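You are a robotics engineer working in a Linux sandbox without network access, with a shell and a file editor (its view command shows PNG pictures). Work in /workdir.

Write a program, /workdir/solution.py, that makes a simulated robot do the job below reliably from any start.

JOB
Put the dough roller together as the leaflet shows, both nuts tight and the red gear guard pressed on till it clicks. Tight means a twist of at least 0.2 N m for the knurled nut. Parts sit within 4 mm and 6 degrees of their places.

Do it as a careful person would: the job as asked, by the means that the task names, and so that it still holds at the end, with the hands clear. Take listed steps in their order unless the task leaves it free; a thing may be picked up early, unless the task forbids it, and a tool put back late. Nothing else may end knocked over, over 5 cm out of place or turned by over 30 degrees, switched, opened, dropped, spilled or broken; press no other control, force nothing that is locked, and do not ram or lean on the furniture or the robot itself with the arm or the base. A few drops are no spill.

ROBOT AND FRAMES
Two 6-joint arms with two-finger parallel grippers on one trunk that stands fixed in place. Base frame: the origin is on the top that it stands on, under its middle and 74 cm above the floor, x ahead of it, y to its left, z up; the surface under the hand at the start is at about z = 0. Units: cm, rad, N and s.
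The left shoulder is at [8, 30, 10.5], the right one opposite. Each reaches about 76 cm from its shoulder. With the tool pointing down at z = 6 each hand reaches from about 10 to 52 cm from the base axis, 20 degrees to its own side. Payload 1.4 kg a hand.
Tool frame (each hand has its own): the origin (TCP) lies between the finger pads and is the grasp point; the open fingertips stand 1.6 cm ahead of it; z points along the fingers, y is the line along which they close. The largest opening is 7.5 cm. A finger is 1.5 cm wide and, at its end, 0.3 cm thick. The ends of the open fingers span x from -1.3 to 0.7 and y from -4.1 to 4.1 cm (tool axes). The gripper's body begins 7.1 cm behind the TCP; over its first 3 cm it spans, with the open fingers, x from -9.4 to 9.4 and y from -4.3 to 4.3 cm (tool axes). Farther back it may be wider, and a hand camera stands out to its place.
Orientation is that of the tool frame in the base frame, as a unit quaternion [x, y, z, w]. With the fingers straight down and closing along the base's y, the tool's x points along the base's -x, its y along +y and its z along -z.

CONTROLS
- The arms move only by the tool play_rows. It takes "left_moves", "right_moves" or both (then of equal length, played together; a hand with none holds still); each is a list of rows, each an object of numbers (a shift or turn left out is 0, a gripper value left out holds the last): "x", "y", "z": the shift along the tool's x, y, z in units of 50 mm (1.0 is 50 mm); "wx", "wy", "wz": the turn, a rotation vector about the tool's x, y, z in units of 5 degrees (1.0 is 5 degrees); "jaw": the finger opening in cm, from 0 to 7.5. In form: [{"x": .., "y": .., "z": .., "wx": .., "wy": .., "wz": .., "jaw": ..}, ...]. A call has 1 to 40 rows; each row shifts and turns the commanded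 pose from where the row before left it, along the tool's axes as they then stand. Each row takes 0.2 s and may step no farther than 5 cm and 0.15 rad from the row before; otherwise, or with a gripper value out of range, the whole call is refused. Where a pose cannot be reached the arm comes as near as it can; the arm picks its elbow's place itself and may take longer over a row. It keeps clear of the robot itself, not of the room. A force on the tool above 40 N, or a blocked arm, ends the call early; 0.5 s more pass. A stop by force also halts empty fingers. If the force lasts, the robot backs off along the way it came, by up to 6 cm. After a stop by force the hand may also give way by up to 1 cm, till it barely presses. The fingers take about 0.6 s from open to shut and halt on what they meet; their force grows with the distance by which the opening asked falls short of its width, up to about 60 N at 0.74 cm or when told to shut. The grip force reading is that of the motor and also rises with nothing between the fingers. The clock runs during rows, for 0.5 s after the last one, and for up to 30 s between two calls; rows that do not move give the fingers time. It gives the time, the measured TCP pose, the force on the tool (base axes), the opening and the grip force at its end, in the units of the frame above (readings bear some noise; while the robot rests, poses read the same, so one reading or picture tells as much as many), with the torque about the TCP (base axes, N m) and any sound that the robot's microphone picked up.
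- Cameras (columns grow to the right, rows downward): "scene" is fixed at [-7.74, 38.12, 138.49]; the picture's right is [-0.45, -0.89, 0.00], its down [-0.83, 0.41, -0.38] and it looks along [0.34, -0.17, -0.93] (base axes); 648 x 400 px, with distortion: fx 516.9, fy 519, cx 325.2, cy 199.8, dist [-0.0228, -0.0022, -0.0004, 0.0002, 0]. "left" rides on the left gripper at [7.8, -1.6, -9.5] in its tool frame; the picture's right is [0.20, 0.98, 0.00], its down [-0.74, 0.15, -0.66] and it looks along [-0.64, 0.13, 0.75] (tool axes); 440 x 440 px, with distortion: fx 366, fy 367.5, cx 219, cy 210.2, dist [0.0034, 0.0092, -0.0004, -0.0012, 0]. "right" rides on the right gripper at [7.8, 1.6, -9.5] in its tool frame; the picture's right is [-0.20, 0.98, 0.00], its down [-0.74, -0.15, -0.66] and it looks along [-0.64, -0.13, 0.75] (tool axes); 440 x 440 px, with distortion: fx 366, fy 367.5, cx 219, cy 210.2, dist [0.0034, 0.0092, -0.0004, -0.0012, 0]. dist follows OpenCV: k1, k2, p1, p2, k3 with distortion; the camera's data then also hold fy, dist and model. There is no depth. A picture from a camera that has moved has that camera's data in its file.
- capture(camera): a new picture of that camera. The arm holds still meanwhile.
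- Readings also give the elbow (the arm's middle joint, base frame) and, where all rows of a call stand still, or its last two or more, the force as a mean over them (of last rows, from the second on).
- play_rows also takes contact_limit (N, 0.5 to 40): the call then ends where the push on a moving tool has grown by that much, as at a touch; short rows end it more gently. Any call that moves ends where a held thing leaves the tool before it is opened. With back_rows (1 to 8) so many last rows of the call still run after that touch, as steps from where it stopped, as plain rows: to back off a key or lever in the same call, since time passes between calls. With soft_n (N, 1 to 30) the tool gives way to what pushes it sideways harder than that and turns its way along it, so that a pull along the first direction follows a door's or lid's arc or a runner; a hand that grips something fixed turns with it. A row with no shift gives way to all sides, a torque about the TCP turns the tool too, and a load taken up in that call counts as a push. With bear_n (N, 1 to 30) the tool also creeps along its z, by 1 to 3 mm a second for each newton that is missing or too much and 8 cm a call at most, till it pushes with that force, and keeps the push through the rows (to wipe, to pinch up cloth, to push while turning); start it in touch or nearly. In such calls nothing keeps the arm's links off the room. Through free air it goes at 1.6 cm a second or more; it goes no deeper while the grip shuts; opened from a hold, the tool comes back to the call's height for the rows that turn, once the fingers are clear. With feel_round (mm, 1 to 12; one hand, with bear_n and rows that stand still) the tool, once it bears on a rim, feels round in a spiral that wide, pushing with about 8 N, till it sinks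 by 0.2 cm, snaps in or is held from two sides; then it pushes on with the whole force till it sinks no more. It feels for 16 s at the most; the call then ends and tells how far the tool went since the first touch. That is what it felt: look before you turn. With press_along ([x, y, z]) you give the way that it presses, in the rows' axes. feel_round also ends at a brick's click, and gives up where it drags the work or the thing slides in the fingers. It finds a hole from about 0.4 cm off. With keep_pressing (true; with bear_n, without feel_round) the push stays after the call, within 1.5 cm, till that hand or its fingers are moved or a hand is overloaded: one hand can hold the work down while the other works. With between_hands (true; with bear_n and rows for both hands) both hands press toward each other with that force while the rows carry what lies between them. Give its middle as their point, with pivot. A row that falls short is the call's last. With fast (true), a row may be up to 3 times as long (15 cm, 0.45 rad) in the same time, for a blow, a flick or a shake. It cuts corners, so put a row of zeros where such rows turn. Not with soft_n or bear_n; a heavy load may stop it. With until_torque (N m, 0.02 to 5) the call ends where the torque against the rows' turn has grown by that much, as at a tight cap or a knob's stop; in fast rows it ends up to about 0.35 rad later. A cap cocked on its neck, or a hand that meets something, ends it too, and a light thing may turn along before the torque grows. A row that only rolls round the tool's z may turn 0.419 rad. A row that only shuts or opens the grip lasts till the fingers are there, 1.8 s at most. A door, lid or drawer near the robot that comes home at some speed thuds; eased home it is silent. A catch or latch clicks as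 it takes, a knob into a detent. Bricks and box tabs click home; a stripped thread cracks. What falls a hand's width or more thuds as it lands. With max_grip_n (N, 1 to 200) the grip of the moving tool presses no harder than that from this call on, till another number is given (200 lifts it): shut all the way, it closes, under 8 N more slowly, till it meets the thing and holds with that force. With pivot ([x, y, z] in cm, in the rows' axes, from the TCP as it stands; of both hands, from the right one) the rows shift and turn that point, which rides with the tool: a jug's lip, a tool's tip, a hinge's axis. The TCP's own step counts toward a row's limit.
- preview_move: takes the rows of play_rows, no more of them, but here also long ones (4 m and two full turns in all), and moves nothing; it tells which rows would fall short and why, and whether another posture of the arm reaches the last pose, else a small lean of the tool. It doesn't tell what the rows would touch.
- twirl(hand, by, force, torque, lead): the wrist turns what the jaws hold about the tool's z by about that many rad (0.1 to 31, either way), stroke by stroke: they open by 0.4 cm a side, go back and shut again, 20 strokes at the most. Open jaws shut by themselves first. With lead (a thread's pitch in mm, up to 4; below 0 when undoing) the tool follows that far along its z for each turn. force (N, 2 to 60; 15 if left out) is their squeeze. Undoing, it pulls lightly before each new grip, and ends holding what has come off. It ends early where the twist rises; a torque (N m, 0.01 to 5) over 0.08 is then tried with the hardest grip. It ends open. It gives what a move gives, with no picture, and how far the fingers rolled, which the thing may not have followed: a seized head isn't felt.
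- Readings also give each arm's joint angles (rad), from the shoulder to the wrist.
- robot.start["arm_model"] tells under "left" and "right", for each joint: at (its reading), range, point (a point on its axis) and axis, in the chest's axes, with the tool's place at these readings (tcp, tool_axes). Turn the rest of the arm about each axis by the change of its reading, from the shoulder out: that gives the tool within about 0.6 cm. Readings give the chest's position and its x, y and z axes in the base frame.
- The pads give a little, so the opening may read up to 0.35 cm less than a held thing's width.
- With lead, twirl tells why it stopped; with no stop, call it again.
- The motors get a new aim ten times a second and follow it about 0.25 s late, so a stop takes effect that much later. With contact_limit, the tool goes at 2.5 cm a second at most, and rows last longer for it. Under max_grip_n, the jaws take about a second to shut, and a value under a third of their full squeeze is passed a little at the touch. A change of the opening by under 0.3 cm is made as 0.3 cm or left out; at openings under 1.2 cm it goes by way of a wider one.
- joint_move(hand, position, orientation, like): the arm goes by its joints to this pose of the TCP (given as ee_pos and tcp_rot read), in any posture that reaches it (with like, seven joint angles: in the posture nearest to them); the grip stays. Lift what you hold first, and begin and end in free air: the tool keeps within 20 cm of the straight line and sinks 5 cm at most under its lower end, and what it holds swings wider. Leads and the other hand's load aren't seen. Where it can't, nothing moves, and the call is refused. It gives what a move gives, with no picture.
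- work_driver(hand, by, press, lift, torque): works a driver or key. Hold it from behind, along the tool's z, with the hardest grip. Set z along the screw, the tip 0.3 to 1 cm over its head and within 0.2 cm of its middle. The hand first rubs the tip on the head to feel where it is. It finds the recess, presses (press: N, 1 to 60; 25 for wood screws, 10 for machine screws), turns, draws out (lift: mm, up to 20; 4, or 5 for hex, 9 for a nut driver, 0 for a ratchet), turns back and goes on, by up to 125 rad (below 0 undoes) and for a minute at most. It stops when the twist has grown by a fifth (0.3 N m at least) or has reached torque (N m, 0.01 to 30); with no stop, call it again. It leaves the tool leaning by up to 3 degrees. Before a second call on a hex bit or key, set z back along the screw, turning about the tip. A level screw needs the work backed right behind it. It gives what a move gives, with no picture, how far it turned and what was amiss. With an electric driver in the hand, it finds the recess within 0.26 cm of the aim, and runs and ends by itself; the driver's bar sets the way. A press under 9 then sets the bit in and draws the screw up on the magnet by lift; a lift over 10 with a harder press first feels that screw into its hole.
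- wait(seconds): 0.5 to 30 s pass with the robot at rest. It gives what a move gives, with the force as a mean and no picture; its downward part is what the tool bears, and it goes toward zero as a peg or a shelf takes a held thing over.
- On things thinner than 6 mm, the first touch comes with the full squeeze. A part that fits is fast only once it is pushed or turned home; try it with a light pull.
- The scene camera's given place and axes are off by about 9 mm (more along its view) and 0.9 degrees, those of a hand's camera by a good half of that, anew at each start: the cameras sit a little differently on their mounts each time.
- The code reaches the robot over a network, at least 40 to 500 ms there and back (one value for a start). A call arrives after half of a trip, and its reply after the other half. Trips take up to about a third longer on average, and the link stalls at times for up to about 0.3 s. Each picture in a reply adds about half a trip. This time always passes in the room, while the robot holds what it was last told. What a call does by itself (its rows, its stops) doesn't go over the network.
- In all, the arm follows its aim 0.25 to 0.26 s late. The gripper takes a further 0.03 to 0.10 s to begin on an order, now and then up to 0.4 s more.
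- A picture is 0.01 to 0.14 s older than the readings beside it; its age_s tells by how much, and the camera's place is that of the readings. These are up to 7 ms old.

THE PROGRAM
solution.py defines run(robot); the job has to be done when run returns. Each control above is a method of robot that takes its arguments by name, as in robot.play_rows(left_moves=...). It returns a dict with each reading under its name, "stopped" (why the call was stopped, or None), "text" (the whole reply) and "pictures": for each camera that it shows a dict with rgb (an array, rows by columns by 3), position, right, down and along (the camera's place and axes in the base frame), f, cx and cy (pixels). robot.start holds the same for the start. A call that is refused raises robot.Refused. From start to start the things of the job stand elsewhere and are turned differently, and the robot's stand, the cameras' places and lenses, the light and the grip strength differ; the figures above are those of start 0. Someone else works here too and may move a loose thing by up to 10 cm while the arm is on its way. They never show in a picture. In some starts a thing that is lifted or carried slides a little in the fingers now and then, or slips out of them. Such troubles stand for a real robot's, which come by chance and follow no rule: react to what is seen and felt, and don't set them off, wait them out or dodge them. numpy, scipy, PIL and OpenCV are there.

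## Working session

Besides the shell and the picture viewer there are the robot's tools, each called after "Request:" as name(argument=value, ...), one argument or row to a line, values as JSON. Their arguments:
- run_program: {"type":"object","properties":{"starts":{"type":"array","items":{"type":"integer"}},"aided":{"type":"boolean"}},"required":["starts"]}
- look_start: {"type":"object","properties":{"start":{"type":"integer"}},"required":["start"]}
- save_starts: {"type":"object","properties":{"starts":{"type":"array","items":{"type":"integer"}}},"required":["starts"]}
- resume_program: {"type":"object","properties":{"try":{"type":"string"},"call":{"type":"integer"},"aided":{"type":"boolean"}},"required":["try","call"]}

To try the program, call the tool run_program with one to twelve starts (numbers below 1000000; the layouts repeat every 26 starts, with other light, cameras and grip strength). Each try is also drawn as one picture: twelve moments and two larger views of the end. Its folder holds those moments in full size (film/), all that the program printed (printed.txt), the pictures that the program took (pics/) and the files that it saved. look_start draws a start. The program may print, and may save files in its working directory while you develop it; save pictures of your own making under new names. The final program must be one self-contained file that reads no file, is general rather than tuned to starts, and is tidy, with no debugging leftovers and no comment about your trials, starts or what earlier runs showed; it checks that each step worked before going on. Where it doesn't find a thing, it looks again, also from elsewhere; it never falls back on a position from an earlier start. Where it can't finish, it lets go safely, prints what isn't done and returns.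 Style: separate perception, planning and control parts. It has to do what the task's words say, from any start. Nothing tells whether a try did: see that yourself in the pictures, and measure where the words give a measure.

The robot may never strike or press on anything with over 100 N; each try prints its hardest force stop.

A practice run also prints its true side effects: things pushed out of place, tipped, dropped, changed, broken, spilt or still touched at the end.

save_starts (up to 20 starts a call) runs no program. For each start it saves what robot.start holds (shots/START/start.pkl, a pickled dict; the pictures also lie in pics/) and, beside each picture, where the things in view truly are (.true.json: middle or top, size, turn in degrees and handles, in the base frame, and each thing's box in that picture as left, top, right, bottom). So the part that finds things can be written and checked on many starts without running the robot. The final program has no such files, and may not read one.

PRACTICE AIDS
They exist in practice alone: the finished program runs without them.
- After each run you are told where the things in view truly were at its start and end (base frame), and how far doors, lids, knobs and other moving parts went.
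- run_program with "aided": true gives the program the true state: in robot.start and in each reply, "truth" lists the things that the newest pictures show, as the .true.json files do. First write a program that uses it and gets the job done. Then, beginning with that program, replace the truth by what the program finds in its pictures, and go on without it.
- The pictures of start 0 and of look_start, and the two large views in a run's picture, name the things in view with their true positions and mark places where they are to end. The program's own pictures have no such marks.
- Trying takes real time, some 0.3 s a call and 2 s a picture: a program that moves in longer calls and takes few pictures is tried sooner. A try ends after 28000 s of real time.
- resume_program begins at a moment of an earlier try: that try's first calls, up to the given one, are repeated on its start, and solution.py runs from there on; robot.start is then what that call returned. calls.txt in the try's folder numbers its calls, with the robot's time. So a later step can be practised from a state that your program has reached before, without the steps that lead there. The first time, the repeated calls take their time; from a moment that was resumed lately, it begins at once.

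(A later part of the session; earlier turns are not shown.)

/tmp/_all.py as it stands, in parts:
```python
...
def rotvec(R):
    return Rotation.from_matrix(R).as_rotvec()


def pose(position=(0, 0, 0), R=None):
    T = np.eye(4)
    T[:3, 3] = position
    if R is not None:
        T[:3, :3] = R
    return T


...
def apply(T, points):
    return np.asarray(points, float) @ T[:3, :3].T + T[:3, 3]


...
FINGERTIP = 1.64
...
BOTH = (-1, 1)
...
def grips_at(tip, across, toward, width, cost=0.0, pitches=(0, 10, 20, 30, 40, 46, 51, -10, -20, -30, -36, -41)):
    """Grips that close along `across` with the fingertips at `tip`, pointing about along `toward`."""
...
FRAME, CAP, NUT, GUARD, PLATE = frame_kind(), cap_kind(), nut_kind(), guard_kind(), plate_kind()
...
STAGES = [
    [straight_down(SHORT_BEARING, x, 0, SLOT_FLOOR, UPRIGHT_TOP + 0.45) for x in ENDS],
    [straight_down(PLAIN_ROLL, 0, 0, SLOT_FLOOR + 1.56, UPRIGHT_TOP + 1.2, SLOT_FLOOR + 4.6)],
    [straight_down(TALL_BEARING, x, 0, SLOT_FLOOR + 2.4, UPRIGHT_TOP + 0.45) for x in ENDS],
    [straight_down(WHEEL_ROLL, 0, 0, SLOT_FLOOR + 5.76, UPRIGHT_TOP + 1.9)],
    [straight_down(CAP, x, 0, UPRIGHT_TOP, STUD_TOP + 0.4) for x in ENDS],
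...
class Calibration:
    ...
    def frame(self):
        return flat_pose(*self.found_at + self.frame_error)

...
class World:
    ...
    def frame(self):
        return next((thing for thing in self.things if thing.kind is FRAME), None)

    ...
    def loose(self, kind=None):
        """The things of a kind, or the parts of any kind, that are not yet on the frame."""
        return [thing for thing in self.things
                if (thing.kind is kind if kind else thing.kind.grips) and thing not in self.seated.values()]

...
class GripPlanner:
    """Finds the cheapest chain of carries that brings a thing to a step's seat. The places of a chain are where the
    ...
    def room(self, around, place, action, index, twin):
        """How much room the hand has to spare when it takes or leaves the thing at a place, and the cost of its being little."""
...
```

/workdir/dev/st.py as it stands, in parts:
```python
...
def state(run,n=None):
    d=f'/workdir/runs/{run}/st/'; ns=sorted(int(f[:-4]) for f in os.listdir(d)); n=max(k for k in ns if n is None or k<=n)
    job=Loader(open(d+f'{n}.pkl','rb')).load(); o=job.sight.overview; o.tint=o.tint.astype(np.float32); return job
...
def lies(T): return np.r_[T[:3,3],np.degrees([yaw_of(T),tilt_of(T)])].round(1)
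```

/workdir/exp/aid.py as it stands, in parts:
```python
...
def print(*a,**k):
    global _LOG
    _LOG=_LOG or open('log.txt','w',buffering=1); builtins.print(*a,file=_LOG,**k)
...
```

```bash
cd /workdir/dev; cat > g3.py <<'E'
from st import *
def brief(T): return np.r_[T[:3,3],np.degrees(rotvec(T[:3,:3]))].round(1)
GUARD.grips+= [grip for s in BOTH for y, z in ((2.5, 9.9), (2.5,10.4),(2.5,10.9),(1.5,10.4),(1.2,10.9),(0.5,10.9),(1.5,9.9),(2.2,9.0),(2.6,9.0),(2.6,8.0),(2.6,7)) for grip in grips_at((0, s * y, z), X, -Z, 2.5, 0, range(-30, 80, 10))]
for run,n in (('036_start109',881),('036_start101',642),('035_start75',669)):
    job=state(run,n); w=job.world; g=w.loose(GUARD)[0]; t0=time.time()
    P=GripPlanner(w,g,STAGES[6][0]); print(run,'frame',lies(w.frame.pose))
    for i,(side,grip) in enumerate(P.grips):
        c=P.costs[P.SEAT,P.LEAVE,i,0]
        if np.isfinite(c):
            r,rc=P.room(P.later,P.SEAT,P.LEAVE,i,0)
            if r>-0.9: print('  ',side,grip.width,'tip',apply(grip.pose,[0.13,0,FINGERTIP]).round(1),'z',grip.pose[:3,2].round(2),'x',grip.pose[:3,0].round(1),f'reach {c:.1f} room {r:.2f} {rc:.1f}')
E
python g3.py
```

```text
036_start109 frame [56.9 15.7  0.  91.6  0. ]
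   left 2.5 tip [ 0.  -2.2 10.2] z [ 0.   -0.5  -0.87] x [ 0.   0.9 -0.5] reach 1.8 room -0.71 inf
   left 2.5 tip [ 0.  -2.2 10.2] z [ 0.   -0.64 -0.77] x [ 0.   0.8 -0.6] reach 0.4 room -0.73 inf
   left 2.5 tip [ 0.  -2.2 10.3] z [ 0.   -0.77 -0.64] x [ 0.   0.6 -0.8] reach 0.3 room -0.71 inf
   left 2.5 tip [ 0.  -2.2 10.3] z [ 0.   -0.87 -0.5 ] x [ 0.   0.5 -0.9] reach 0.3 room -0.66 inf
   left 2.5 tip [ 0.  -2.1 10.6] z [ 0.   -0.5  -0.87] x [ 0.   0.9 -0.5] reach 2.3 room -0.67 inf
   left 2.5 tip [ 0.  -2.1 10.7] z [ 0.   -0.64 -0.77] x [ 0.   0.8 -0.6] reach 0.4 room -0.70 inf
   left 2.5 tip [ 0.  -2.1 10.8] z [ 0.   -0.77 -0.64] x [ 0.   0.6 -0.8] reach 0.3 room -0.59 inf
   left 2.5 tip [ 0.  -2.1 10.8] z [ 0.   -0.87 -0.5 ] x [ 0.   0.5 -0.9] reach 0.3 room -0.56 inf
   left 2.5 tip [ 0.  -1.9 11.2] z [ 0.   -0.5  -0.87] x [ 0.   0.9 -0.5] reach 2.6 room -0.68 inf
   left 2.5 tip [ 0.  -1.9 11.2] z [ 0.   -0.64 -0.77] x [ 0.   0.8 -0.6] reach 0.3 room -0.62 inf
   left 2.5 tip [ 0.  -1.9 11.3] z [ 0.   -0.77 -0.64] x [ 0.   0.6 -0.8] reach 0.3 room -0.58 inf
   left 2.5 tip [ 0.  -1.9 11.3] z [ 0.   -0.87 -0.5 ] x [ 0.   0.5 -0.9] reach 0.3 room -0.53 inf
   left 2.5 tip [ 0.   2.2 10.1] z [ 0.   -0.34 -0.94] x [ 0.   0.9 -0.3] reach 3.4 room -0.28 inf
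   left 2.5 tip [ 0.   2.2 10.2] z [ 0.   -0.5  -0.87] x [ 0.   0.9 -0.5] reach 0.2 room -0.28 inf
   left 2.5 tip [ 0.   2.2 10.2] z [ 0.   -0.64 -0.77] x [ 0.   0.8 -0.6] reach 0.1 room -0.31 inf
   left 2.5 tip [ 0.   2.2 10.3] z [ 0.   -0.77 -0.64] x [ 0.   0.6 -0.8] reach 0.1 room -0.31 inf
   left 2.5 tip [ 0.   2.2 10.3] z [ 0.   -0.87 -0.5 ] x [ 0.   0.5 -0.9] reach 0.1 room -0.31 inf
   left 2.5 tip [ 0.   2.1 10.6] z [ 0.   -0.34 -0.94] x [ 0.   0.9 -0.3] reach 5.2 room -0.19 9.8
   left 2.5 tip [ 0.   2.1 10.6] z [ 0.   -0.5  -0.87] x [ 0.   0.9 -0.5] reach 0.3 room -0.19 9.8
   left 2.5 tip [ 0.   2.1 10.7] z [ 0.   -0.64 -0.77] x [ 0.   0.8 -0.6] reach 0.1 room -0.19 9.8
   left 2.5 tip [ 0.   2.1 10.8] z [ 0.   -0.77 -0.64] x [ 0.   0.6 -0.8] reach 0.1 room -0.25 inf
   left 2.5 tip [ 0.   2.1 10.8] z [ 0.   -0.87 -0.5 ] x [ 0.   0.5 -0.9] reach 0.1 room -0.28 inf
   left 2.5 tip [ 0.   1.9 11.1] z [ 0.   -0.34 -0.94] x [ 0.   0.9 -0.3] reach 5.2 room -0.10 7.9
   left 2.5 tip [ 0.   1.9 11.2] z [ 0.   -0.5  -0.87] x [ 0.   0.9 -0.5] reach 0.3 room -0.12 8.5
   left 2.5 tip [ 0.   1.9 11.2] z [ 0.   -0.64 -0.77] x [ 0.   0.8 -0.6] reach 0.2 room -0.13 8.6
   left 2.5 tip [ 0.   1.9 11.3] z [ 0.   -0.77 -0.64] x [ 0.   0.6 -0.8] reach 0.1 room -0.13 8.6
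   left 2.5 tip [ 0.   1.9 11.3] z [ 0.   -0.87 -0.5 ] x [ 0.   0.5 -0.9] reach 0.1 room -0.13 8.6
   left 2.5 tip [ 0.  -2.5 10.2] z [ 0.   -0.5  -0.87] x [ 0.   0.9 -0.5] reach 2.5 room -0.70 inf
   left 2.5 tip [ 0.  -2.5 10.2] z [ 0.   -0.64 -0.77] x [ 0.   0.8 -0.6] reach 0.4 room -0.69 inf
   left 2.5 tip [ 0.  -2.5 10.3] z [ 0.   -0.77 -0.64] x [ 0.   0.6 -0.8] reach 0.4 room -0.74 inf
   left 2.5 tip [ 0.  -2.5 10.3] z [ 0.   -0.87 -0.5 ] x [ 0.   0.5 -0.9] reach 0.4 room -0.74 inf
   left 2.5 tip [ 0.  -2.5 10.4] z [ 0.   -0.94 -0.34] x [ 0.   0.3 -0.9] reach 0.3 room -0.66 inf
   left 2.5 tip [ 0.  -2.5 10.6] z [ 0.   -0.5  -0.87] x [ 0.   0.9 -0.5] reach 3.4 room -0.73 inf
   left 2.5 tip [ 0.  -2.5 10.7] z [ 0.   -0.64 -0.77] x [ 0.   0.8 -0.6] reach 0.4 room -0.73 inf
   left 2.5 tip [ 0.  -2.5 10.8] z [ 0.   -0.77 -0.64] x [ 0.   0.6 -0.8] reach 0.4 room -0.73 inf
   left 2.5 tip [ 0.  -2.5 10.8] z [ 0.   -0.87 -0.5 ] x [ 0.   0.5 -0.9] reach 0.4 room -0.67 inf
   left 2.5 tip [ 0.  -2.5 10.9] z [ 0.   -0.94 -0.34] x [ 0.   0.3 -0.9] reach 0.3 room -0.63 inf
   left 2.5 tip [ 0.  -2.5 11.2] z [ 0.   -0.5  -0.87] x [ 0.   0.9 -0.5] reach 4.9 room -0.71 inf
   left 2.5 tip [ 0.  -2.5 11.2] z [ 0.   -0.64 -0.77] x [ 0.   0.8 -0.6] reach 0.4 room -0.68 inf
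   left 2.5 tip [ 0.  -2.5 11.3] z [ 0.   -0.77 -0.64] x [ 0.   0.6 -0.8] reach 0.4 room -0.65 inf
   left 2.5 tip [ 0.  -2.5 11.3] z [ 0.   -0.87 -0.5 ] x [ 0.   0.5 -0.9] reach 0.4 room -0.63 inf
   left 2.5 tip [ 0.  -2.5 11.4] z [ 0.   -0.94 -0.34] x [ 0.   0.3 -0.9] reach 0.3 room -0.62 inf
   left 2.5 tip [ 0.  -1.5 10.6] z [ 0.   -0.5  -0.87] x [ 0.   0.9 -0.5] reach 1.1 room -0.67 inf
   left 2.5 tip [ 0.  -1.5 10.7] z [ 0.   -0.64 -0.77] x [ 0.   0.8 -0.6] reach 0.3 room -0.58 inf
   left 2.5 tip [ 0.  -1.5 10.8] z [ 0.   -0.77 -0.64] x [ 0.   0.6 -0.8] reach 0.3 room -0.44 inf
   left 2.5 tip [ 0.  -1.5 10.8] z [ 0.   -0.87 -0.5 ] x [ 0.   0.5 -0.9] reach 0.3 room -0.32 inf
   left 2.5 tip [ 0.  -1.5 10.9] z [ 0.   -0.94 -0.34] x [ 0.   0.3 -0.9] reach 0.3 room -0.31 inf
   left 2.5 tip [ 0.  -1.2 11.2] z [ 0.   -0.5  -0.87] x [ 0.   0.9 -0.5] reach 1.1 room -0.40 inf
   left 2.5 tip [ 0.  -1.2 11.2] z [ 0.   -0.64 -0.77] x [ 0.   0.8 -0.6] reach 0.3 room -0.32 inf
   left 2.5 tip [ 0.  -1.2 11.3] z [ 0.   -0.77 -0.64] x [ 0.   0.6 -0.8] reach 0.3 room -0.23 inf
   left 2.5 tip [ 0.  -1.2 11.3] z [ 0.   -0.87 -0.5 ] x [ 0.   0.5 -0.9] reach 0.3 room -0.17 9.3
   left 2.5 tip [ 0.  -1.2 11.4] z [ 0.   -0.94 -0.34] x [ 0.   0.3 -0.9] reach 0.3 room -0.19 9.8
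   left 2.5 tip [ 0.  -0.5 11.2] z [ 0.   -0.5  -0.87] x [ 0.   0.9 -0.5] reach 0.8 room -0.14 8.8
   left 2.5 tip [ 0.  -0.5 11.2] z [ 0.   -0.64 -0.77] x [ 0.   0.8 -0.6] reach 0.3 room -0.13 8.6
   left 2.5 tip [ 0.  -0.5 11.3] z [ 0.   -0.77 -0.64] x [ 0.   0.6 -0.8] reach 0.3 room -0.13 8.6
   left 2.5 tip [ 0.  -0.5 11.3] z [ 0.   -0.87 -0.5 ] x [ 0.   0.5 -0.9] reach 0.2 room -0.13 8.6
   left 2.5 tip [ 0.  -0.5 11.4] z [ 0.   -0.94 -0.34] x [ 0.   0.3 -0.9] reach 0.2 room -0.19 9.8
   left 2.5 tip [ 0.  -1.5 10.2] z [ 0.   -0.5  -0.87] x [ 0.   0.9 -0.5] reach 0.9 room -0.75 inf
   left 2.5 tip [ 0.  -1.5 10.2] z [ 0.   -0.64 -0.77] x [ 0.   0.8 -0.6] reach 0.3 room -0.65 inf
   left 2.5 tip [ 0.  -1.5 10.3] z [ 0.   -0.77 -0.64] x [ 0.   0.6 -0.8] reach 0.3 room -0.45 inf
   left 2.5 tip [ 0.  -1.5 10.3] z [ 0.   -0.87 -0.5 ] x [ 0.   0.5 -0.9] reach 0.3 room -0.38 inf
   left 2.5 tip [ 0.  -1.5 10.4] z [ 0.   -0.94 -0.34] x [ 0.   0.3 -0.9] reach 0.3 room -0.49 inf
   left 2.5 tip [ 0.  -2.2  9.2] z [ 0.   -0.5  -0.87] x [ 0.   0.9 -0.5] reach 1.0 room -0.77 inf
   left 2.5 tip [ 0.  -2.2  9.3] z [ 0.   -0.64 -0.77] x [ 0.   0.8 -0.6] reach 0.4 room -0.70 inf
   left 2.5 tip [ 0.  -2.2  9.4] z [ 0.   -0.77 -0.64] x [ 0.   0.6 -0.8] reach 0.3 room -0.73 inf
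   left 2.5 tip [ 0.  -2.2  9.4] z [ 0.   -0.87 -0.5 ] x [ 0.   0.5 -0.9] reach 0.3 room -0.74 inf
   left 2.5 tip [ 0.  -2.2  9.5] z [ 0.   -0.94 -0.34] x [ 0.   0.3 -0.9] reach 0.3 room -0.86 inf
   left 2.5 tip [ 0.  -2.6  9.2] z [ 0.   -0.5  -0.87] x [ 0.   0.9 -0.5] reach 1.5 room -0.76 inf
   left 2.5 tip [ 0.  -2.6  9.3] z [ 0.   -0.64 -0.77] x [ 0.   0.8 -0.6] reach 0.4 room -0.68 inf
   left 2.5 tip [ 0.  -2.6  9.4] z [ 0.   -0.77 -0.64] x [ 0.   0.6 -0.8] reach 0.4 room -0.73 inf
   left 2.5 tip [ 0.  -2.6  9.4] z [ 0.   -0.87 -0.5 ] x [ 0.   0.5 -0.9] reach 0.4 room -0.74 inf
   left 2.5 tip [ 0.  -2.6  9.5] z [ 0.   -0.94 -0.34] x [ 0.   0.3 -0.9] reach 0.4 room -0.86 inf
   left 2.5 tip [ 0.  -2.6  8.2] z [ 0.   -0.5  -0.87] x [ 0.   0.9 -0.5] reach 0.9 room -0.75 inf
   left 2.5 tip [ 0.  -2.6  8.3] z [ 0.   -0.64 -0.77] x [ 0.   0.8 -0.6] reach 0.4 room -0.77 inf
   left 2.5 tip [ 0.  -2.6  8.4] z [ 0.   -0.77 -0.64] x [ 0.   0.6 -0.8] reach 0.4 room -0.89 inf
   left 2.5 tip [ 0.  -2.6  8.4] z [ 0.   -0.87 -0.5 ] x [ 0.   0.5 -0.9] reach 0.4 room -0.89 inf
   left 2.5 tip [ 0.  -2.6  7.2] z [ 0.   -0.5  -0.87] x [ 0.   0.9 -0.5] reach 0.8 room -0.86 inf
   left 2.5 tip [ 0.  -2.6  7.3] z [ 0.   -0.64 -0.77] x [ 0.   0.8 -0.6] reach 0.4 room -0.88 inf
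   left 2.5 tip [ 0.  -2.6  7.4] z [ 0.   -0.77 -0.64] x [ 0.   0.6 -0.8] reach 0.4 room -0.87 inf
   left 2.5 tip [ 0.  -2.6  7.4] z [ 0.   -0.87 -0.5 ] x [ 0.   0.5 -0.9] reach 0.4 room -0.89 inf
   left 2.5 tip [ 0.   2.5 10.1] z [ 0.   -0.34 -0.94] x [ 0.   0.9 -0.3] reach 2.5 room -0.28 inf
   left 2.5 tip [ 0.   2.5 10.2] z [ 0.   -0.5  -0.87] x [ 0.   0.9 -0.5] reach 0.2 room -0.28 inf
   left 2.5 tip [ 0.   2.5 10.2] z [ 0.   -0.64 -0.77] x [ 0.   0.8 -0.6] reach 0.1 room -0.31 inf
   left 2.5 tip [ 0.   2.5 10.3] z [ 0.   -0.77 -0.64] x [ 0.   0.6 -0.8] reach 0.1 room -0.31 inf
   left 2.5 tip [ 0.   2.5 10.3] z [ 0.   -0.87 -0.5 ] x [ 0.   0.5 -0.9] reach 0.1 room -0.31 inf
   left 2.5 tip [ 0.   2.5 10.4] z [ 0.   -0.94 -0.34] x [ 0.   0.3 -0.9] reach 0.1 room -0.31 inf
   left 2.5 tip [ 0.   2.5 10.6] z [ 0.   -0.34 -0.94] x [ 0.   0.9 -0.3] reach 3.5 room -0.19 9.8
   left 2.5 tip [ 0.   2.5 10.6] z [ 0.   -0.5  -0.87] x [ 0.   0.9 -0.5] reach 0.2 room -0.19 9.8
   left 2.5 tip [ 0.   2.5 10.7] z [ 0.   -0.64 -0.77] x [ 0.   0.8 -0.6] reach 0.1 room -0.19 9.8
   left 2.5 tip [ 0.   2.5 10.8] z [ 0.   -0.77 -0.64] x [ 0.   0.6 -0.8] reach 0.1 room -0.25 inf
   left 2.5 tip [ 0.   2.5 10.8] z [ 0.   -0.87 -0.5 ] x [ 0.   0.5 -0.9] reach 0.1 room -0.28 inf
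   left 2.5 tip [ 0.   2.5 10.9] z [ 0.   -0.94 -0.34] x [ 0.   0.3 -0.9] reach 0.1 room -0.28 inf
   left 2.5 tip [ 0.   2.5 11.1] z [ 0.   -0.34 -0.94] x [ 0.   0.9 -0.3] reach 5.2 room -0.10 7.9
   left 2.5 tip [ 0.   2.5 11.2] z [ 0.   -0.5  -0.87] x [ 0.   0.9 -0.5] reach 0.2 room -0.12 8.5
   left 2.5 tip [ 0.   2.5 11.2] z [ 0.   -0.64 -0.77] x [ 0.   0.8 -0.6] reach 0.1 room -0.13 8.6
   left 2.5 tip [ 0.   2.5 11.3] z [ 0.   -0.77 -0.64] x [ 0.   0.6 -0.8] reach 0.1 room -0.13 8.6
   left 2.5 tip [ 0.   2.5 11.3] z [ 0.   -0.87 -0.5 ] x [ 0.   0.5 -0.9] reach 0.1 room -0.13 8.6
   left 2.5 tip [ 0.   2.5 11.4] z [ 0.   -0.94 -0.34] x [ 0.   0.3 -0.9] reach 0.1 room -0.19 9.8
   left 2.5 tip [ 0.   1.5 10.6] z [ 0.   -0.34 -0.94] x [ 0.   0.9 -0.3] reach 5.2 room -0.19 9.8
   left 2.5 tip [ 0.   1.5 10.6] z [ 0.   -0.5  -0.87] x [ 0.   0.9 -0.5] reach 0.3 room -0.19 9.8
   left 2.5 tip [ 0.   1.5 10.7] z [ 0.   -0.64 -0.77] x [ 0.   0.8 -0.6] reach 0.2 room -0.19 9.8
   left 2.5 tip [ 0.   1.5 10.8] z [ 0.   -0.77 -0.64] x [ 0.   0.6 -0.8] reach 0.2 room -0.25 inf
   left 2.5 tip [ 0.   1.5 10.8] z [ 0.   -0.87 -0.5 ] x [ 0.   0.5 -0.9] reach 0.2 room -0.28 inf
   left 2.5 tip [ 0.   1.5 10.9] z [ 0.   -0.94 -0.34] x [ 0.   0.3 -0.9] reach 0.2 room -0.31 inf
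   left 2.5 tip [ 0.   1.2 11.2] z [ 0.   -0.5  -0.87] x [ 0.   0.9 -0.5] reach 0.4 room -0.12 8.5
   left 2.5 tip [ 0.   1.2 11.2] z [ 0.   -0.64 -0.77] x [ 0.   0.8 -0.6] reach 0.2 room -0.13 8.6
   left 2.5 tip [ 0.   1.2 11.3] z [ 0.   -0.77 -0.64] x [ 0.   0.6 -0.8] reach 0.2 room -0.13 8.6
   left 2.5 tip [ 0.   1.2 11.3] z [ 0.   -0.87 -0.5 ] x [ 0.   0.5 -0.9] reach 0.2 room -0.13 8.6
   left 2.5 tip [ 0.   1.2 11.4] z [ 0.   -0.94 -0.34] x [ 0.   0.3 -0.9] reach 0.2 room -0.19 9.8
   left 2.5 tip [ 0.   0.5 11.2] z [ 0.   -0.5  -0.87] x [ 0.   0.9 -0.5] reach 0.6 room -0.12 8.5
   left 2.5 tip [ 0.   0.5 11.2] z [ 0.   -0.64 -0.77] x [ 0.   0.8 -0.6] reach 0.2 room -0.13 8.6
   left 2.5 tip [ 0.   0.5 11.3] z [ 0.   -0.77 -0.64] x [ 0.   0.6 -0.8] reach 0.2 room -0.13 8.6
   left 2.5 tip [ 0.   0.5 11.3] z [ 0.   -0.87 -0.5 ] x [ 0.   0.5 -0.9] reach 0.2 room -0.13 8.6
   left 2.5 tip [ 0.   0.5 11.4] z [ 0.   -0.94 -0.34] x [ 0.   0.3 -0.9] reach 0.2 room -0.19 9.8
   left 2.5 tip [ 0.   1.5 10.1] z [ 0.   -0.34 -0.94] x [ 0.   0.9 -0.3] reach 5.2 room -0.28 inf
   left 2.5 tip [ 0.   1.5 10.2] z [ 0.   -0.5  -0.87] x [ 0.   0.9 -0.5] reach 0.3 room -0.28 inf
   left 2.5 tip [ 0.   1.5 10.2] z [ 0.   -0.64 -0.77] x [ 0.   0.8 -0.6] reach 0.2 room -0.31 inf
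   left 2.5 tip [ 0.   1.5 10.3] z [ 0.   -0.77 -0.64] x [ 0.   0.6 -0.8] reach 0.2 room -0.31 inf
   left 2.5 tip [ 0.   1.5 10.3] z [ 0.   -0.87 -0.5 ] x [ 0.   0.5 -0.9] reach 0.2 room -0.38 inf
   left 2.5 tip [ 0.   1.5 10.4] z [ 0.   -0.94 -0.34] x [ 0.   0.3 -0.9] reach 0.2 room -0.41 inf
   left 2.5 tip [0.  2.2 9.2] z [ 0.   -0.34 -0.94] x [ 0.   0.9 -0.3] reach 1.8 room -0.38 inf
   left 2.5 tip [0.  2.2 9.2] z [ 0.   -0.5  -0.87] x [ 0.   0.9 -0.5] reach 0.2 room -0.38 inf
   left 2.5 tip [0.  2.2 9.3] z [ 0.   -0.64 -0.77] x [ 0.   0.8 -0.6] reach 0.1 room -0.40 inf
   left 2.5 tip [0.  2.2 9.4] z [ 0.   -0.77 -0.64] x [ 0.   0.6 -0.8] reach 0.1 room -0.38 inf
   left 2.5 tip [0.  2.2 9.4] z [ 0.   -0.87 -0.5 ] x [ 0.   0.5 -0.9] reach 0.1 room -0.38 inf
   left 2.5 tip [0.  2.2 9.5] z [ 0.   -0.94 -0.34] x [ 0.   0.3 -0.9] reach 0.1 room -0.38 inf
   left 2.5 tip [0.  2.6 9.2] z [ 0.   -0.34 -0.94] x [ 0.   0.9 -0.3] reach 1.0 room -0.38 inf
   left 2.5 tip [0.  2.6 9.2] z [ 0.   -0.5  -0.87] x [ 0.   0.9 -0.5] reach 0.1 room -0.38 inf
   left 2.5 tip [0.  2.6 9.3] z [ 0.   -0.64 -0.77] x [ 0.   0.8 -0.6] reach 0.1 room -0.38 inf
   left 2.5 tip [0.  2.6 9.4] z [ 0.   -0.77 -0.64] x [ 0.   0.6 -0.8] reach 0.1 room -0.37 inf
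   left 2.5 tip [0.  2.6 9.4] z [ 0.   -0.87 -0.5 ] x [ 0.   0.5 -0.9] reach 0.1 room -0.31 inf
   left 2.5 tip [0.  2.6 9.5] z [ 0.   -0.94 -0.34] x [ 0.   0.3 -0.9] reach 0.1 room -0.31 inf
   left 2.5 tip [0.  2.6 8.2] z [ 0.   -0.34 -0.94] x [ 0.   0.9 -0.3] reach 0.7 room -0.49 inf
   left 2.5 tip [0.  2.6 8.2] z [ 0.   -0.5  -0.87] x [ 0.   0.9 -0.5] reach 0.1 room -0.49 inf
   left 2.5 tip [0.  2.6 8.3] z [ 0.   -0.64 -0.77] x [ 0.   0.8 -0.6] reach 0.1 room -0.49 inf
   left 2.5 tip [0.  2.6 8.4] z [ 0.   -0.77 -0.64] x [ 0.   0.6 -0.8] reach 0.1 room -0.44 inf
   left 2.5 tip [0.  2.6 8.4] z [ 0.   -0.87 -0.5 ] x [ 0.   0.5 -0.9] reach 0.1 room -0.42 inf
   left 2.5 tip [0.  2.6 8.5] z [ 0.   -0.94 -0.34] x [ 0.   0.3 -0.9] reach 0.1 room -0.33 inf
   left 2.5 tip [0.  2.6 7.2] z [ 0.   -0.34 -0.94] x [ 0.   0.9 -0.3] reach 0.5 room -0.76 inf
   left 2.5 tip [0.  2.6 7.2] z [ 0.   -0.5  -0.87] x [ 0.   0.9 -0.5] reach 0.1 room -0.69 inf
   left 2.5 tip [0.  2.6 7.3] z [ 0.   -0.64 -0.77] x [ 0.   0.8 -0.6] reach 0.1 room -0.60 inf
   left 2.5 tip [0.  2.6 7.4] z [ 0.   -0.77 -0.64] x [ 0.   0.6 -0.8] reach 0.1 room -0.60 inf
   left 2.5 tip [0.  2.6 7.4] z [ 0.   -0.87 -0.5 ] x [ 0.   0.5 -0.9] reach 0.1 room -0.49 inf
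   left 2.5 tip [0.  2.6 7.5] z [ 0.   -0.94 -0.34] x [ 0.   0.3 -0.9] reach 0.1 room -0.39 inf
036_start101 frame [ 53.4 -20.4   0.  100.8   0. ]
   left 2.5 tip [ 0.   2.2 10.3] z [ 0.   -0.87 -0.5 ] x [ 0.   0.5 -0.9] reach 4.3 room -0.31 inf
   left 2.5 tip [ 0.   2.1 10.8] z [ 0.   -0.87 -0.5 ] x [ 0.   0.5 -0.9] reach 5.9 room -0.28 inf
   left 2.5 tip [ 0.   1.9 11.3] z [ 0.   -0.87 -0.5 ] x [ 0.   0.5 -0.9] reach 5.9 room -0.14 8.7
   left 2.5 tip [ 0.  -2.5 10.4] z [ 0.   -0.94 -0.34] x [ 0.   0.3 -0.9] reach 1.6 room -0.66 inf
   left 2.5 tip [ 0.  -2.5 10.9] z [ 0.   -0.94 -0.34] x [ 0.   0.3 -0.9] reach 1.6 room -0.63 inf
   left 2.5 tip [ 0.  -2.5 11.4] z [ 0.   -0.94 -0.34] x [ 0.   0.3 -0.9] reach 1.6 room -0.62 inf
   left 2.5 tip [ 0.  -1.5 10.9] z [ 0.   -0.94 -0.34] x [ 0.   0.3 -0.9] reach 1.5 room -0.31 inf
   left 2.5 tip [ 0.  -1.2 11.4] z [ 0.   -0.94 -0.34] x [ 0.   0.3 -0.9] reach 1.5 room -0.19 9.8
< truncated lines 155-354 >
...oom -0.42 inf
   left 2.5 tip [0.  2.6 8.5] z [ 0.   -0.94 -0.34] x [ 0.   0.3 -0.9] reach 1.2 room -0.33 inf
   left 2.5 tip [0.  2.6 7.4] z [ 0.   -0.87 -0.5 ] x [ 0.   0.5 -0.9] reach 3.5 room -0.49 inf
   left 2.5 tip [0.  2.6 7.5] z [ 0.   -0.94 -0.34] x [ 0.   0.3 -0.9] reach 1.1 room -0.39 inf
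   right 2.5 tip [ 0.  -2.2 10.2] z [ 0.   -0.5  -0.87] x [ 0.   0.9 -0.5] reach 0.7 room -0.71 inf
   right 2.5 tip [ 0.  -2.2 10.2] z [ 0.   -0.64 -0.77] x [ 0.   0.8 -0.6] reach 0.3 room -0.73 inf
   right 2.5 tip [ 0.  -2.2 10.3] z [ 0.   -0.77 -0.64] x [ 0.   0.6 -0.8] reach 0.3 room -0.71 inf
   right 2.5 tip [ 0.  -2.2 10.3] z [ 0.   -0.87 -0.5 ] x [ 0.   0.5 -0.9] reach 0.3 room -0.66 inf
   right 2.5 tip [ 0.  -2.1 10.6] z [ 0.   -0.5  -0.87] x [ 0.   0.9 -0.5] reach 0.8 room -0.67 inf
   right 2.5 tip [ 0.  -2.1 10.7] z [ 0.   -0.64 -0.77] x [ 0.   0.8 -0.6] reach 0.3 room -0.70 inf
   right 2.5 tip [ 0.  -2.1 10.8] z [ 0.   -0.77 -0.64] x [ 0.   0.6 -0.8] reach 0.3 room -0.59 inf
   right 2.5 tip [ 0.  -2.1 10.8] z [ 0.   -0.87 -0.5 ] x [ 0.   0.5 -0.9] reach 0.3 room -0.56 inf
   right 2.5 tip [ 0.  -1.9 11.2] z [ 0.   -0.5  -0.87] x [ 0.   0.9 -0.5] reach 0.8 room -0.68 inf
   right 2.5 tip [ 0.  -1.9 11.2] z [ 0.   -0.64 -0.77] x [ 0.   0.8 -0.6] reach 0.3 room -0.62 inf
   right 2.5 tip [ 0.  -1.9 11.3] z [ 0.   -0.77 -0.64] x [ 0.   0.6 -0.8] reach 0.3 room -0.58 inf
   right 2.5 tip [ 0.  -1.9 11.3] z [ 0.   -0.87 -0.5 ] x [ 0.   0.5 -0.9] reach 0.2 room -0.53 inf
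   right 2.5 tip [ 0.   2.2 10.1] z [ 0.   -0.34 -0.94] x [ 0.   0.9 -0.3] reach 0.7 room -0.28 inf
   right 2.5 tip [ 0.   2.2 10.2] z [ 0.   -0.5  -0.87] x [ 0.   0.9 -0.5] reach 0.1 room -0.28 inf
   right 2.5 tip [ 0.   2.2 10.2] z [ 0.   -0.64 -0.77] x [ 0.   0.8 -0.6] reach 0.1 room -0.31 inf
   right 2.5 tip [ 0.   2.2 10.3] z [ 0.   -0.77 -0.64] x [ 0.   0.6 -0.8] reach 0.1 room -0.31 inf
   right 2.5 tip [ 0.   2.2 10.3] z [ 0.   -0.87 -0.5 ] x [ 0.   0.5 -0.9] reach 0.1 room -0.31 inf
   right 2.5 tip [ 0.   2.1 10.6] z [ 0.   -0.34 -0.94] x [ 0.   0.9 -0.3] reach 1.3 room -0.19 9.8
   right 2.5 tip [ 0.   2.1 10.6] z [ 0.   -0.5  -0.87] x [ 0.   0.9 -0.5] reach 0.1 room -0.19 9.8
   right 2.5 tip [ 0.   2.1 10.7] z [ 0.   -0.64 -0.77] x [ 0.   0.8 -0.6] reach 0.1 room -0.19 9.8
   right 2.5 tip [ 0.   2.1 10.8] z [ 0.   -0.77 -0.64] x [ 0.   0.6 -0.8] reach 0.1 room -0.25 inf
   right 2.5 tip [ 0.   2.1 10.8] z [ 0.   -0.87 -0.5 ] x [ 0.   0.5 -0.9] reach 0.1 room -0.28 inf
   right 2.5 tip [ 0.   1.9 11.1] z [ 0.   -0.34 -0.94] x [ 0.   0.9 -0.3] reach 2.4 room -0.10 7.9
   right 2.5 tip [ 0.   1.9 11.2] z [ 0.   -0.5  -0.87] x [ 0.   0.9 -0.5] reach 0.1 room -0.12 8.5
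   right 2.5 tip [ 0.   1.9 11.2] z [ 0.   -0.64 -0.77] x [ 0.   0.8 -0.6] reach 0.1 room -0.13 8.6
   right 2.5 tip [ 0.   1.9 11.3] z [ 0.   -0.77 -0.64] x [ 0.   0.6 -0.8] reach 0.1 room -0.13 8.6
   right 2.5 tip [ 0.   1.9 11.3] z [ 0.   -0.87 -0.5 ] x [ 0.   0.5 -0.9] reach 0.1 room -0.13 8.6
   right 2.5 tip [ 0.  -2.5 10.2] z [ 0.   -0.5  -0.87] x [ 0.   0.9 -0.5] reach 0.8 room -0.70 inf
   right 2.5 tip [ 0.  -2.5 10.2] z [ 0.   -0.64 -0.77] x [ 0.   0.8 -0.6] reach 0.3 room -0.69 inf
   right 2.5 tip [ 0.  -2.5 10.3] z [ 0.   -0.77 -0.64] x [ 0.   0.6 -0.8] reach 0.3 room -0.74 inf
   right 2.5 tip [ 0.  -2.5 10.3] z [ 0.   -0.87 -0.5 ] x [ 0.   0.5 -0.9] reach 0.3 room -0.74 inf
   right 2.5 tip [ 0.  -2.5 10.4] z [ 0.   -0.94 -0.34] x [ 0.   0.3 -0.9] reach 0.3 room -0.66 inf
   right 2.5 tip [ 0.  -2.5 10.6] z [ 0.   -0.5  -0.87] x [ 0.   0.9 -0.5] reach 0.9 room -0.73 inf
   right 2.5 tip [ 0.  -2.5 10.7] z [ 0.   -0.64 -0.77] x [ 0.   0.8 -0.6] reach 0.3 room -0.73 inf
   right 2.5 tip [ 0.  -2.5 10.8] z [ 0.   -0.77 -0.64] x [ 0.   0.6 -0.8] reach 0.3 room -0.73 inf
   right 2.5 tip [ 0.  -2.5 10.8] z [ 0.   -0.87 -0.5 ] x [ 0.   0.5 -0.9] reach 0.3 room -0.67 inf
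   right 2.5 tip [ 0.  -2.5 10.9] z [ 0.   -0.94 -0.34] x [ 0.   0.3 -0.9] reach 0.3 room -0.63 inf
   right 2.5 tip [ 0.  -2.5 11.2] z [ 0.   -0.5  -0.87] x [ 0.   0.9 -0.5] reach 1.1 room -0.71 inf
   right 2.5 tip [ 0.  -2.5 11.2] z [ 0.   -0.64 -0.77] x [ 0.   0.8 -0.6] reach 0.3 room -0.68 inf
   right 2.5 tip [ 0.  -2.5 11.3] z [ 0.   -0.77 -0.64] x [ 0.   0.6 -0.8] reach 0.3 room -0.65 inf
   right 2.5 tip [ 0.  -2.5 11.3] z [ 0.   -0.87 -0.5 ] x [ 0.   0.5 -0.9] reach 0.3 room -0.63 inf
   right 2.5 tip [ 0.  -2.5 11.4] z [ 0.   -0.94 -0.34] x [ 0.   0.3 -0.9] reach 0.3 room -0.62 inf
   right 2.5 tip [ 0.  -1.5 10.6] z [ 0.   -0.5  -0.87] x [ 0.   0.9 -0.5] reach 0.6 room -0.67 inf
   right 2.5 tip [ 0.  -1.5 10.7] z [ 0.   -0.64 -0.77] x [ 0.   0.8 -0.6] reach 0.2 room -0.58 inf
   right 2.5 tip [ 0.  -1.5 10.8] z [ 0.   -0.77 -0.64] x [ 0.   0.6 -0.8] reach 0.2 room -0.44 inf
   right 2.5 tip [ 0.  -1.5 10.8] z [ 0.   -0.87 -0.5 ] x [ 0.   0.5 -0.9] reach 0.2 room -0.32 inf
   right 2.5 tip [ 0.  -1.5 10.9] z [ 0.   -0.94 -0.34] x [ 0.   0.3 -0.9] reach 0.2 room -0.31 inf
   right 2.5 tip [ 0.  -1.2 11.2] z [ 0.   -0.5  -0.87] x [ 0.   0.9 -0.5] reach 0.6 room -0.40 inf
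   right 2.5 tip [ 0.  -1.2 11.2] z [ 0.   -0.64 -0.77] x [ 0.   0.8 -0.6] reach 0.2 room -0.32 inf
   right 2.5 tip [ 0.  -1.2 11.3] z [ 0.   -0.77 -0.64] x [ 0.   0.6 -0.8] reach 0.2 room -0.23 inf
   right 2.5 tip [ 0.  -1.2 11.3] z [ 0.   -0.87 -0.5 ] x [ 0.   0.5 -0.9] reach 0.2 room -0.17 9.3
   right 2.5 tip [ 0.  -1.2 11.4] z [ 0.   -0.94 -0.34] x [ 0.   0.3 -0.9] reach 0.2 room -0.19 9.8
   right 2.5 tip [ 0.  -0.5 11.2] z [ 0.   -0.5  -0.87] x [ 0.   0.9 -0.5] reach 0.5 room -0.14 8.8
   right 2.5 tip [ 0.  -0.5 11.2] z [ 0.   -0.64 -0.77] x [ 0.   0.8 -0.6] reach 0.2 room -0.13 8.6
   right 2.5 tip [ 0.  -0.5 11.3] z [ 0.   -0.77 -0.64] x [ 0.   0.6 -0.8] reach 0.2 room -0.13 8.6
   right 2.5 tip [ 0.  -0.5 11.3] z [ 0.   -0.87 -0.5 ] x [ 0.   0.5 -0.9] reach 0.2 room -0.13 8.6
   right 2.5 tip [ 0.  -0.5 11.4] z [ 0.   -0.94 -0.34] x [ 0.   0.3 -0.9] reach 0.2 room -0.19 9.8
   right 2.5 tip [ 0.  -1.5 10.2] z [ 0.   -0.5  -0.87] x [ 0.   0.9 -0.5] reach 0.6 room -0.75 inf
   right 2.5 tip [ 0.  -1.5 10.2] z [ 0.   -0.64 -0.77] x [ 0.   0.8 -0.6] reach 0.2 room -0.65 inf
   right 2.5 tip [ 0.  -1.5 10.3] z [ 0.   -0.77 -0.64] x [ 0.   0.6 -0.8] reach 0.2 room -0.45 inf
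   right 2.5 tip [ 0.  -1.5 10.3] z [ 0.   -0.87 -0.5 ] x [ 0.   0.5 -0.9] reach 0.2 room -0.38 inf
   right 2.5 tip [ 0.  -1.5 10.4] z [ 0.   -0.94 -0.34] x [ 0.   0.3 -0.9] reach 0.2 room -0.49 inf
   right 2.5 tip [ 0.  -2.2  9.2] z [ 0.   -0.5  -0.87] x [ 0.   0.9 -0.5] reach 0.6 room -0.77 inf
   right 2.5 tip [ 0.  -2.2  9.3] z [ 0.   -0.64 -0.77] x [ 0.   0.8 -0.6] reach 0.3 room -0.70 inf
   right 2.5 tip [ 0.  -2.2  9.4] z [ 0.   -0.77 -0.64] x [ 0.   0.6 -0.8] reach 0.3 room -0.73 inf
   right 2.5 tip [ 0.  -2.2  9.4] z [ 0.   -0.87 -0.5 ] x [ 0.   0.5 -0.9] reach 0.3 room -0.74 inf
   right 2.5 tip [ 0.  -2.2  9.5] z [ 0.   -0.94 -0.34] x [ 0.   0.3 -0.9] reach 0.2 room -0.86 inf
   right 2.5 tip [ 0.  -2.6  9.2] z [ 0.   -0.5  -0.87] x [ 0.   0.9 -0.5] reach 0.7 room -0.76 inf
   right 2.5 tip [ 0.  -2.6  9.3] z [ 0.   -0.64 -0.77] x [ 0.   0.8 -0.6] reach 0.3 room -0.68 inf
   right 2.5 tip [ 0.  -2.6  9.4] z [ 0.   -0.77 -0.64] x [ 0.   0.6 -0.8] reach 0.3 room -0.73 inf
   right 2.5 tip [ 0.  -2.6  9.4] z [ 0.   -0.87 -0.5 ] x [ 0.   0.5 -0.9] reach 0.3 room -0.74 inf
   right 2.5 tip [ 0.  -2.6  9.5] z [ 0.   -0.94 -0.34] x [ 0.   0.3 -0.9] reach 0.3 room -0.86 inf
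   right 2.5 tip [ 0.  -2.6  8.2] z [ 0.   -0.5  -0.87] x [ 0.   0.9 -0.5] reach 0.6 room -0.75 inf
   right 2.5 tip [ 0.  -2.6  8.3] z [ 0.   -0.64 -0.77] x [ 0.   0.8 -0.6] reach 0.3 room -0.77 inf
   right 2.5 tip [ 0.  -2.6  8.4] z [ 0.   -0.77 -0.64] x [ 0.   0.6 -0.8] reach 0.3 room -0.89 inf
   right 2.5 tip [ 0.  -2.6  8.4] z [ 0.   -0.87 -0.5 ] x [ 0.   0.5 -0.9] reach 0.3 room -0.89 inf
   right 2.5 tip [ 0.  -2.6  7.2] z [ 0.   -0.5  -0.87] x [ 0.   0.9 -0.5] reach 0.5 room -0.86 inf
   right 2.5 tip [ 0.  -2.6  7.3] z [ 0.   -0.64 -0.77] x [ 0.   0.8 -0.6] reach 0.3 room -0.88 inf
   right 2.5 tip [ 0.  -2.6  7.4] z [ 0.   -0.77 -0.64] x [ 0.   0.6 -0.8] reach 0.3 room -0.87 inf
   right 2.5 tip [ 0.  -2.6  7.4] z [ 0.   -0.87 -0.5 ] x [ 0.   0.5 -0.9] reach 0.3 room -0.89 inf
   right 2.5 tip [ 0.   2.5 10.1] z [ 0.   -0.34 -0.94] x [ 0.   0.9 -0.3] reach 0.6 room -0.28 inf
   right 2.5 tip [ 0.   2.5 10.2] z [ 0.   -0.5  -0.87] x [ 0.   0.9 -0.5] reach 0.1 room -0.28 inf
   right 2.5 tip [ 0.   2.5 10.2] z [ 0.   -0.64 -0.77] x [ 0.   0.8 -0.6] reach 0.1 room -0.31 inf
   right 2.5 tip [ 0.   2.5 10.3] z [ 0.   -0.77 -0.64] x [ 0.   0.6 -0.8] reach 0.1 room -0.31 inf
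   right 2.5 tip [ 0.   2.5 10.3] z [ 0.   -0.87 -0.5 ] x [ 0.   0.5 -0.9] reach 0.1 room -0.31 inf
   right 2.5 tip [ 0.   2.5 10.4] z [ 0.   -0.94 -0.34] x [ 0.   0.3 -0.9] reach 0.1 room -0.31 inf
   right 2.5 tip [ 0.   2.5 10.6] z [ 0.   -0.34 -0.94] x [ 0.   0.9 -0.3] reach 0.7 room -0.19 9.8
   right 2.5 tip [ 0.   2.5 10.6] z [ 0.   -0.5  -0.87] x [ 0.   0.9 -0.5] reach 0.1 room -0.19 9.8
   right 2.5 tip [ 0.   2.5 10.7] z [ 0.   -0.64 -0.77] x [ 0.   0.8 -0.6] reach 0.1 room -0.19 9.8
   right 2.5 tip [ 0.   2.5 10.8] z [ 0.   -0.77 -0.64] x [ 0.   0.6 -0.8] reach 0.1 room -0.25 inf
   right 2.5 tip [ 0.   2.5 10.8] z [ 0.   -0.87 -0.5 ] x [ 0.   0.5 -0.9] reach 0.1 room -0.28 inf
   right 2.5 tip [ 0.   2.5 10.9] z [ 0.   -0.94 -0.34] x [ 0.   0.3 -0.9] reach 0.1 room -0.28 inf
   right 2.5 tip [ 0.   2.5 11.1] z [ 0.   -0.34 -0.94] x [ 0.   0.9 -0.3] reach 1.2 room -0.10 7.9
   right 2.5 tip [ 0.   2.5 11.2] z [ 0.   -0.5  -0.87] x [ 0.   0.9 -0.5] reach 0.1 room -0.12 8.5
   right 2.5 tip [ 0.   2.5 11.2] z [ 0.   -0.64 -0.77] x [ 0.   0.8 -0.6] reach 0.1 room -0.13 8.6
   right 2.5 tip [ 0.   2.5 11.3] z [ 0.   -0.77 -0.64] x [ 0.   0.6 -0.8] reach 0.1 room -0.13 8.6
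   right 2.5 tip [ 0.   2.5 11.3] z [ 0.   -0.87 -0.5 ] x [ 0.   0.5 -0.9] reach 0.1 room -0.13 8.6
   right 2.5 tip [ 0.   2.5 11.4] z [ 0.   -0.94 -0.34] x [ 0.   0.3 -0.9] reach 0.1 room -0.19 9.8
   right 2.5 tip [ 0.   1.5 10.6] z [ 0.   -0.34 -0.94] x [ 0.   0.9 -0.3] reach 2.5 room -0.19 9.8
   right 2.5 tip [ 0.   1.5 10.6] z [ 0.   -0.5  -0.87] x [ 0.   0.9 -0.5] reach 0.2 room -0.19 9.8
   right 2.5 tip [ 0.   1.5 10.7] z [ 0.   -0.64 -0.77] x [ 0.   0.8 -0.6] reach 0.1 room -0.19 9.8
   right 2.5 tip [ 0.   1.5 10.8] z [ 0.   -0.77 -0.64] x [ 0.   0.6 -0.8] reach 0.1 room -0.25 inf
   right 2.5 tip [ 0.   1.5 10.8] z [ 0.   -0.87 -0.5 ] x [ 0.   0.5 -0.9] reach 0.1 room -0.28 inf
   right 2.5 tip [ 0.   1.5 10.9] z [ 0.   -0.94 -0.34] x [ 0.   0.3 -0.9] reach 0.1 room -0.31 inf
   right 2.5 tip [ 0.   1.2 11.1] z [ 0.   -0.34 -0.94] x [ 0.   0.9 -0.3] reach 5.1 room -0.10 7.9
   right 2.5 tip [ 0.   1.2 11.2] z [ 0.   -0.5  -0.87] x [ 0.   0.9 -0.5] reach 0.2 room -0.12 8.5
   right 2.5 tip [ 0.   1.2 11.2] z [ 0.   -0.64 -0.77] x [ 0.   0.8 -0.6] reach 0.1 room -0.13 8.6
   right 2.5 tip [ 0.   1.2 11.3] z [ 0.   -0.77 -0.64] x [ 0.   0.6 -0.8] reach 0.1 room -0.13 8.6
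   right 2.5 tip [ 0.   1.2 11.3] z [ 0.   -0.87 -0.5 ] x [ 0.   0.5 -0.9] reach 0.1 room -0.13 8.6
   right 2.5 tip [ 0.   1.2 11.4] z [ 0.   -0.94 -0.34] x [ 0.   0.3 -0.9] reach 0.1 room -0.19 9.8
   right 2.5 tip [ 0.   0.5 11.1] z [ 0.   -0.34 -0.94] x [ 0.   0.9 -0.3] reach 5.2 room -0.10 7.9
   right 2.5 tip [ 0.   0.5 11.2] z [ 0.   -0.5  -0.87] x [ 0.   0.9 -0.5] reach 0.3 room -0.12 8.5
   right 2.5 tip [ 0.   0.5 11.2] z [ 0.   -0.64 -0.77] x [ 0.   0.8 -0.6] reach 0.2 room -0.13 8.6
   right 2.5 tip [ 0.   0.5 11.3] z [ 0.   -0.77 -0.64] x [ 0.   0.6 -0.8] reach 0.1 room -0.13 8.6
   right 2.5 tip [ 0.   0.5 11.3] z [ 0.   -0.87 -0.5 ] x [ 0.   0.5 -0.9] reach 0.1 room -0.13 8.6
   right 2.5 tip [ 0.   0.5 11.4] z [ 0.   -0.94 -0.34] x [ 0.   0.3 -0.9] reach 0.1 room -0.19 9.8
   right 2.5 tip [ 0.   1.5 10.1] z [ 0.   -0.34 -0.94] x [ 0.   0.9 -0.3] reach 1.7 room -0.28 inf
   right 2.5 tip [ 0.   1.5 10.2] z [ 0.   -0.5  -0.87] x [ 0.   0.9 -0.5] reach 0.1 room -0.28 inf
   right 2.5 tip [ 0.   1.5 10.2] z [ 0.   -0.64 -0.77] x [ 0.   0.8 -0.6] reach 0.1 room -0.31 inf
   right 2.5 tip [ 0.   1.5 10.3] z [ 0.   -0.77 -0.64] x [ 0.   0.6 -0.8] reach 0.1 room -0.31 inf
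   right 2.5 tip [ 0.   1.5 10.3] z [ 0.   -0.87 -0.5 ] x [ 0.   0.5 -0.9] reach 0.1 room -0.38 inf
   right 2.5 tip [ 0.   1.5 10.4] z [ 0.   -0.94 -0.34] x [ 0.   0.3 -0.9] reach 0.1 room -0.41 inf
   right 2.5 tip [0.  2.2 9.2] z [ 0.   -0.34 -0.94] x [ 0.   0.9 -0.3] reach 0.6 room -0.38 inf
   right 2.5 tip [0.  2.2 9.2] z [ 0.   -0.5  -0.87] x [ 0.   0.9 -0.5] reach 0.1 room -0.38 inf
   right 2.5 tip [0.  2.2 9.3] z [ 0.   -0.64 -0.77] x [ 0.   0.8 -0.6] reach 0.1 room -0.40 inf
   right 2.5 tip [0.  2.2 9.4] z [ 0.   -0.77 -0.64] x [ 0.   0.6 -0.8] reach 0.1 room -0.38 inf
   right 2.5 tip [0.  2.2 9.4] z [ 0.   -0.87 -0.5 ] x [ 0.   0.5 -0.9] reach 0.1 room -0.38 inf
   right 2.5 tip [0.  2.2 9.5] z [ 0.   -0.94 -0.34] x [ 0.   0.3 -0.9] reach 0.1 room -0.38 inf
   right 2.5 tip [0.  2.6 9.2] z [ 0.   -0.34 -0.94] x [ 0.   0.9 -0.3] reach 0.5 room -0.38 inf
   right 2.5 tip [0.  2.6 9.2] z [ 0.   -0.5  -0.87] x [ 0.   0.9 -0.5] reach 0.1 room -0.38 inf
   right 2.5 tip [0.  2.6 9.3] z [ 0.   -0.64 -0.77] x [ 0.   0.8 -0.6] reach 0.1 room -0.38 inf
   right 2.5 tip [0.  2.6 9.4] z [ 0.   -0.77 -0.64] x [ 0.   0.6 -0.8] reach 0.1 room -0.37 inf
   right 2.5 tip [0.  2.6 9.4] z [ 0.   -0.87 -0.5 ] x [ 0.   0.5 -0.9] reach 0.1 room -0.31 inf
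   right 2.5 tip [0.  2.6 9.5] z [ 0.   -0.94 -0.34] x [ 0.   0.3 -0.9] reach 0.1 room -0.31 inf
   right 2.5 tip [0.  2.6 8.2] z [ 0.   -0.34 -0.94] x [ 0.   0.9 -0.3] reach 0.4 room -0.49 inf
   right 2.5 tip [0.  2.6 8.2] z [ 0.   -0.5  -0.87] x [ 0.   0.9 -0.5] reach 0.1 room -0.49 inf
   right 2.5 tip [0.  2.6 8.3] z [ 0.   -0.64 -0.77] x [ 0.   0.8 -0.6] reach 0.1 room -0.49 inf
   right 2.5 tip [0.  2.6 8.4] z [ 0.   -0.77 -0.64] x [ 0.   0.6 -0.8] reach 0.1 room -0.44 inf
   right 2.5 tip [0.  2.6 8.4] z [ 0.   -0.87 -0.5 ] x [ 0.   0.5 -0.9] reach 0.1 room -0.42 inf
   right 2.5 tip [0.  2.6 8.5] z [ 0.   -0.94 -0.34] x [ 0.   0.3 -0.9] reach 0.1 room -0.33 inf
   right 2.5 tip [0.  2.6 7.1] z [ 0.   -0.17 -0.98] x [ 0.   1.  -0.2] reach 5.1 room -0.78 inf
   right 2.5 tip [0.  2.6 7.2] z [ 0.   -0.34 -0.94] x [ 0.   0.9 -0.3] reach 0.3 room -0.76 inf
   right 2.5 tip [0.  2.6 7.2] z [ 0.   -0.5  -0.87] x [ 0.   0.9 -0.5] reach 0.1 room -0.69 inf
   right 2.5 tip [0.  2.6 7.3] z [ 0.   -0.64 -0.77] x [ 0.   0.8 -0.6] reach 0.1 room -0.60 inf
   right 2.5 tip [0.  2.6 7.4] z [ 0.   -0.77 -0.64] x [ 0.   0.6 -0.8] reach 0.1 room -0.60 inf
   right 2.5 tip [0.  2.6 7.4] z [ 0.   -0.87 -0.5 ] x [ 0.   0.5 -0.9] reach 0.1 room -0.49 inf
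   right 2.5 tip [0.  2.6 7.5] z [ 0.   -0.94 -0.34] x [ 0.   0.3 -0.9] reach 0.1 room -0.39 inf
```

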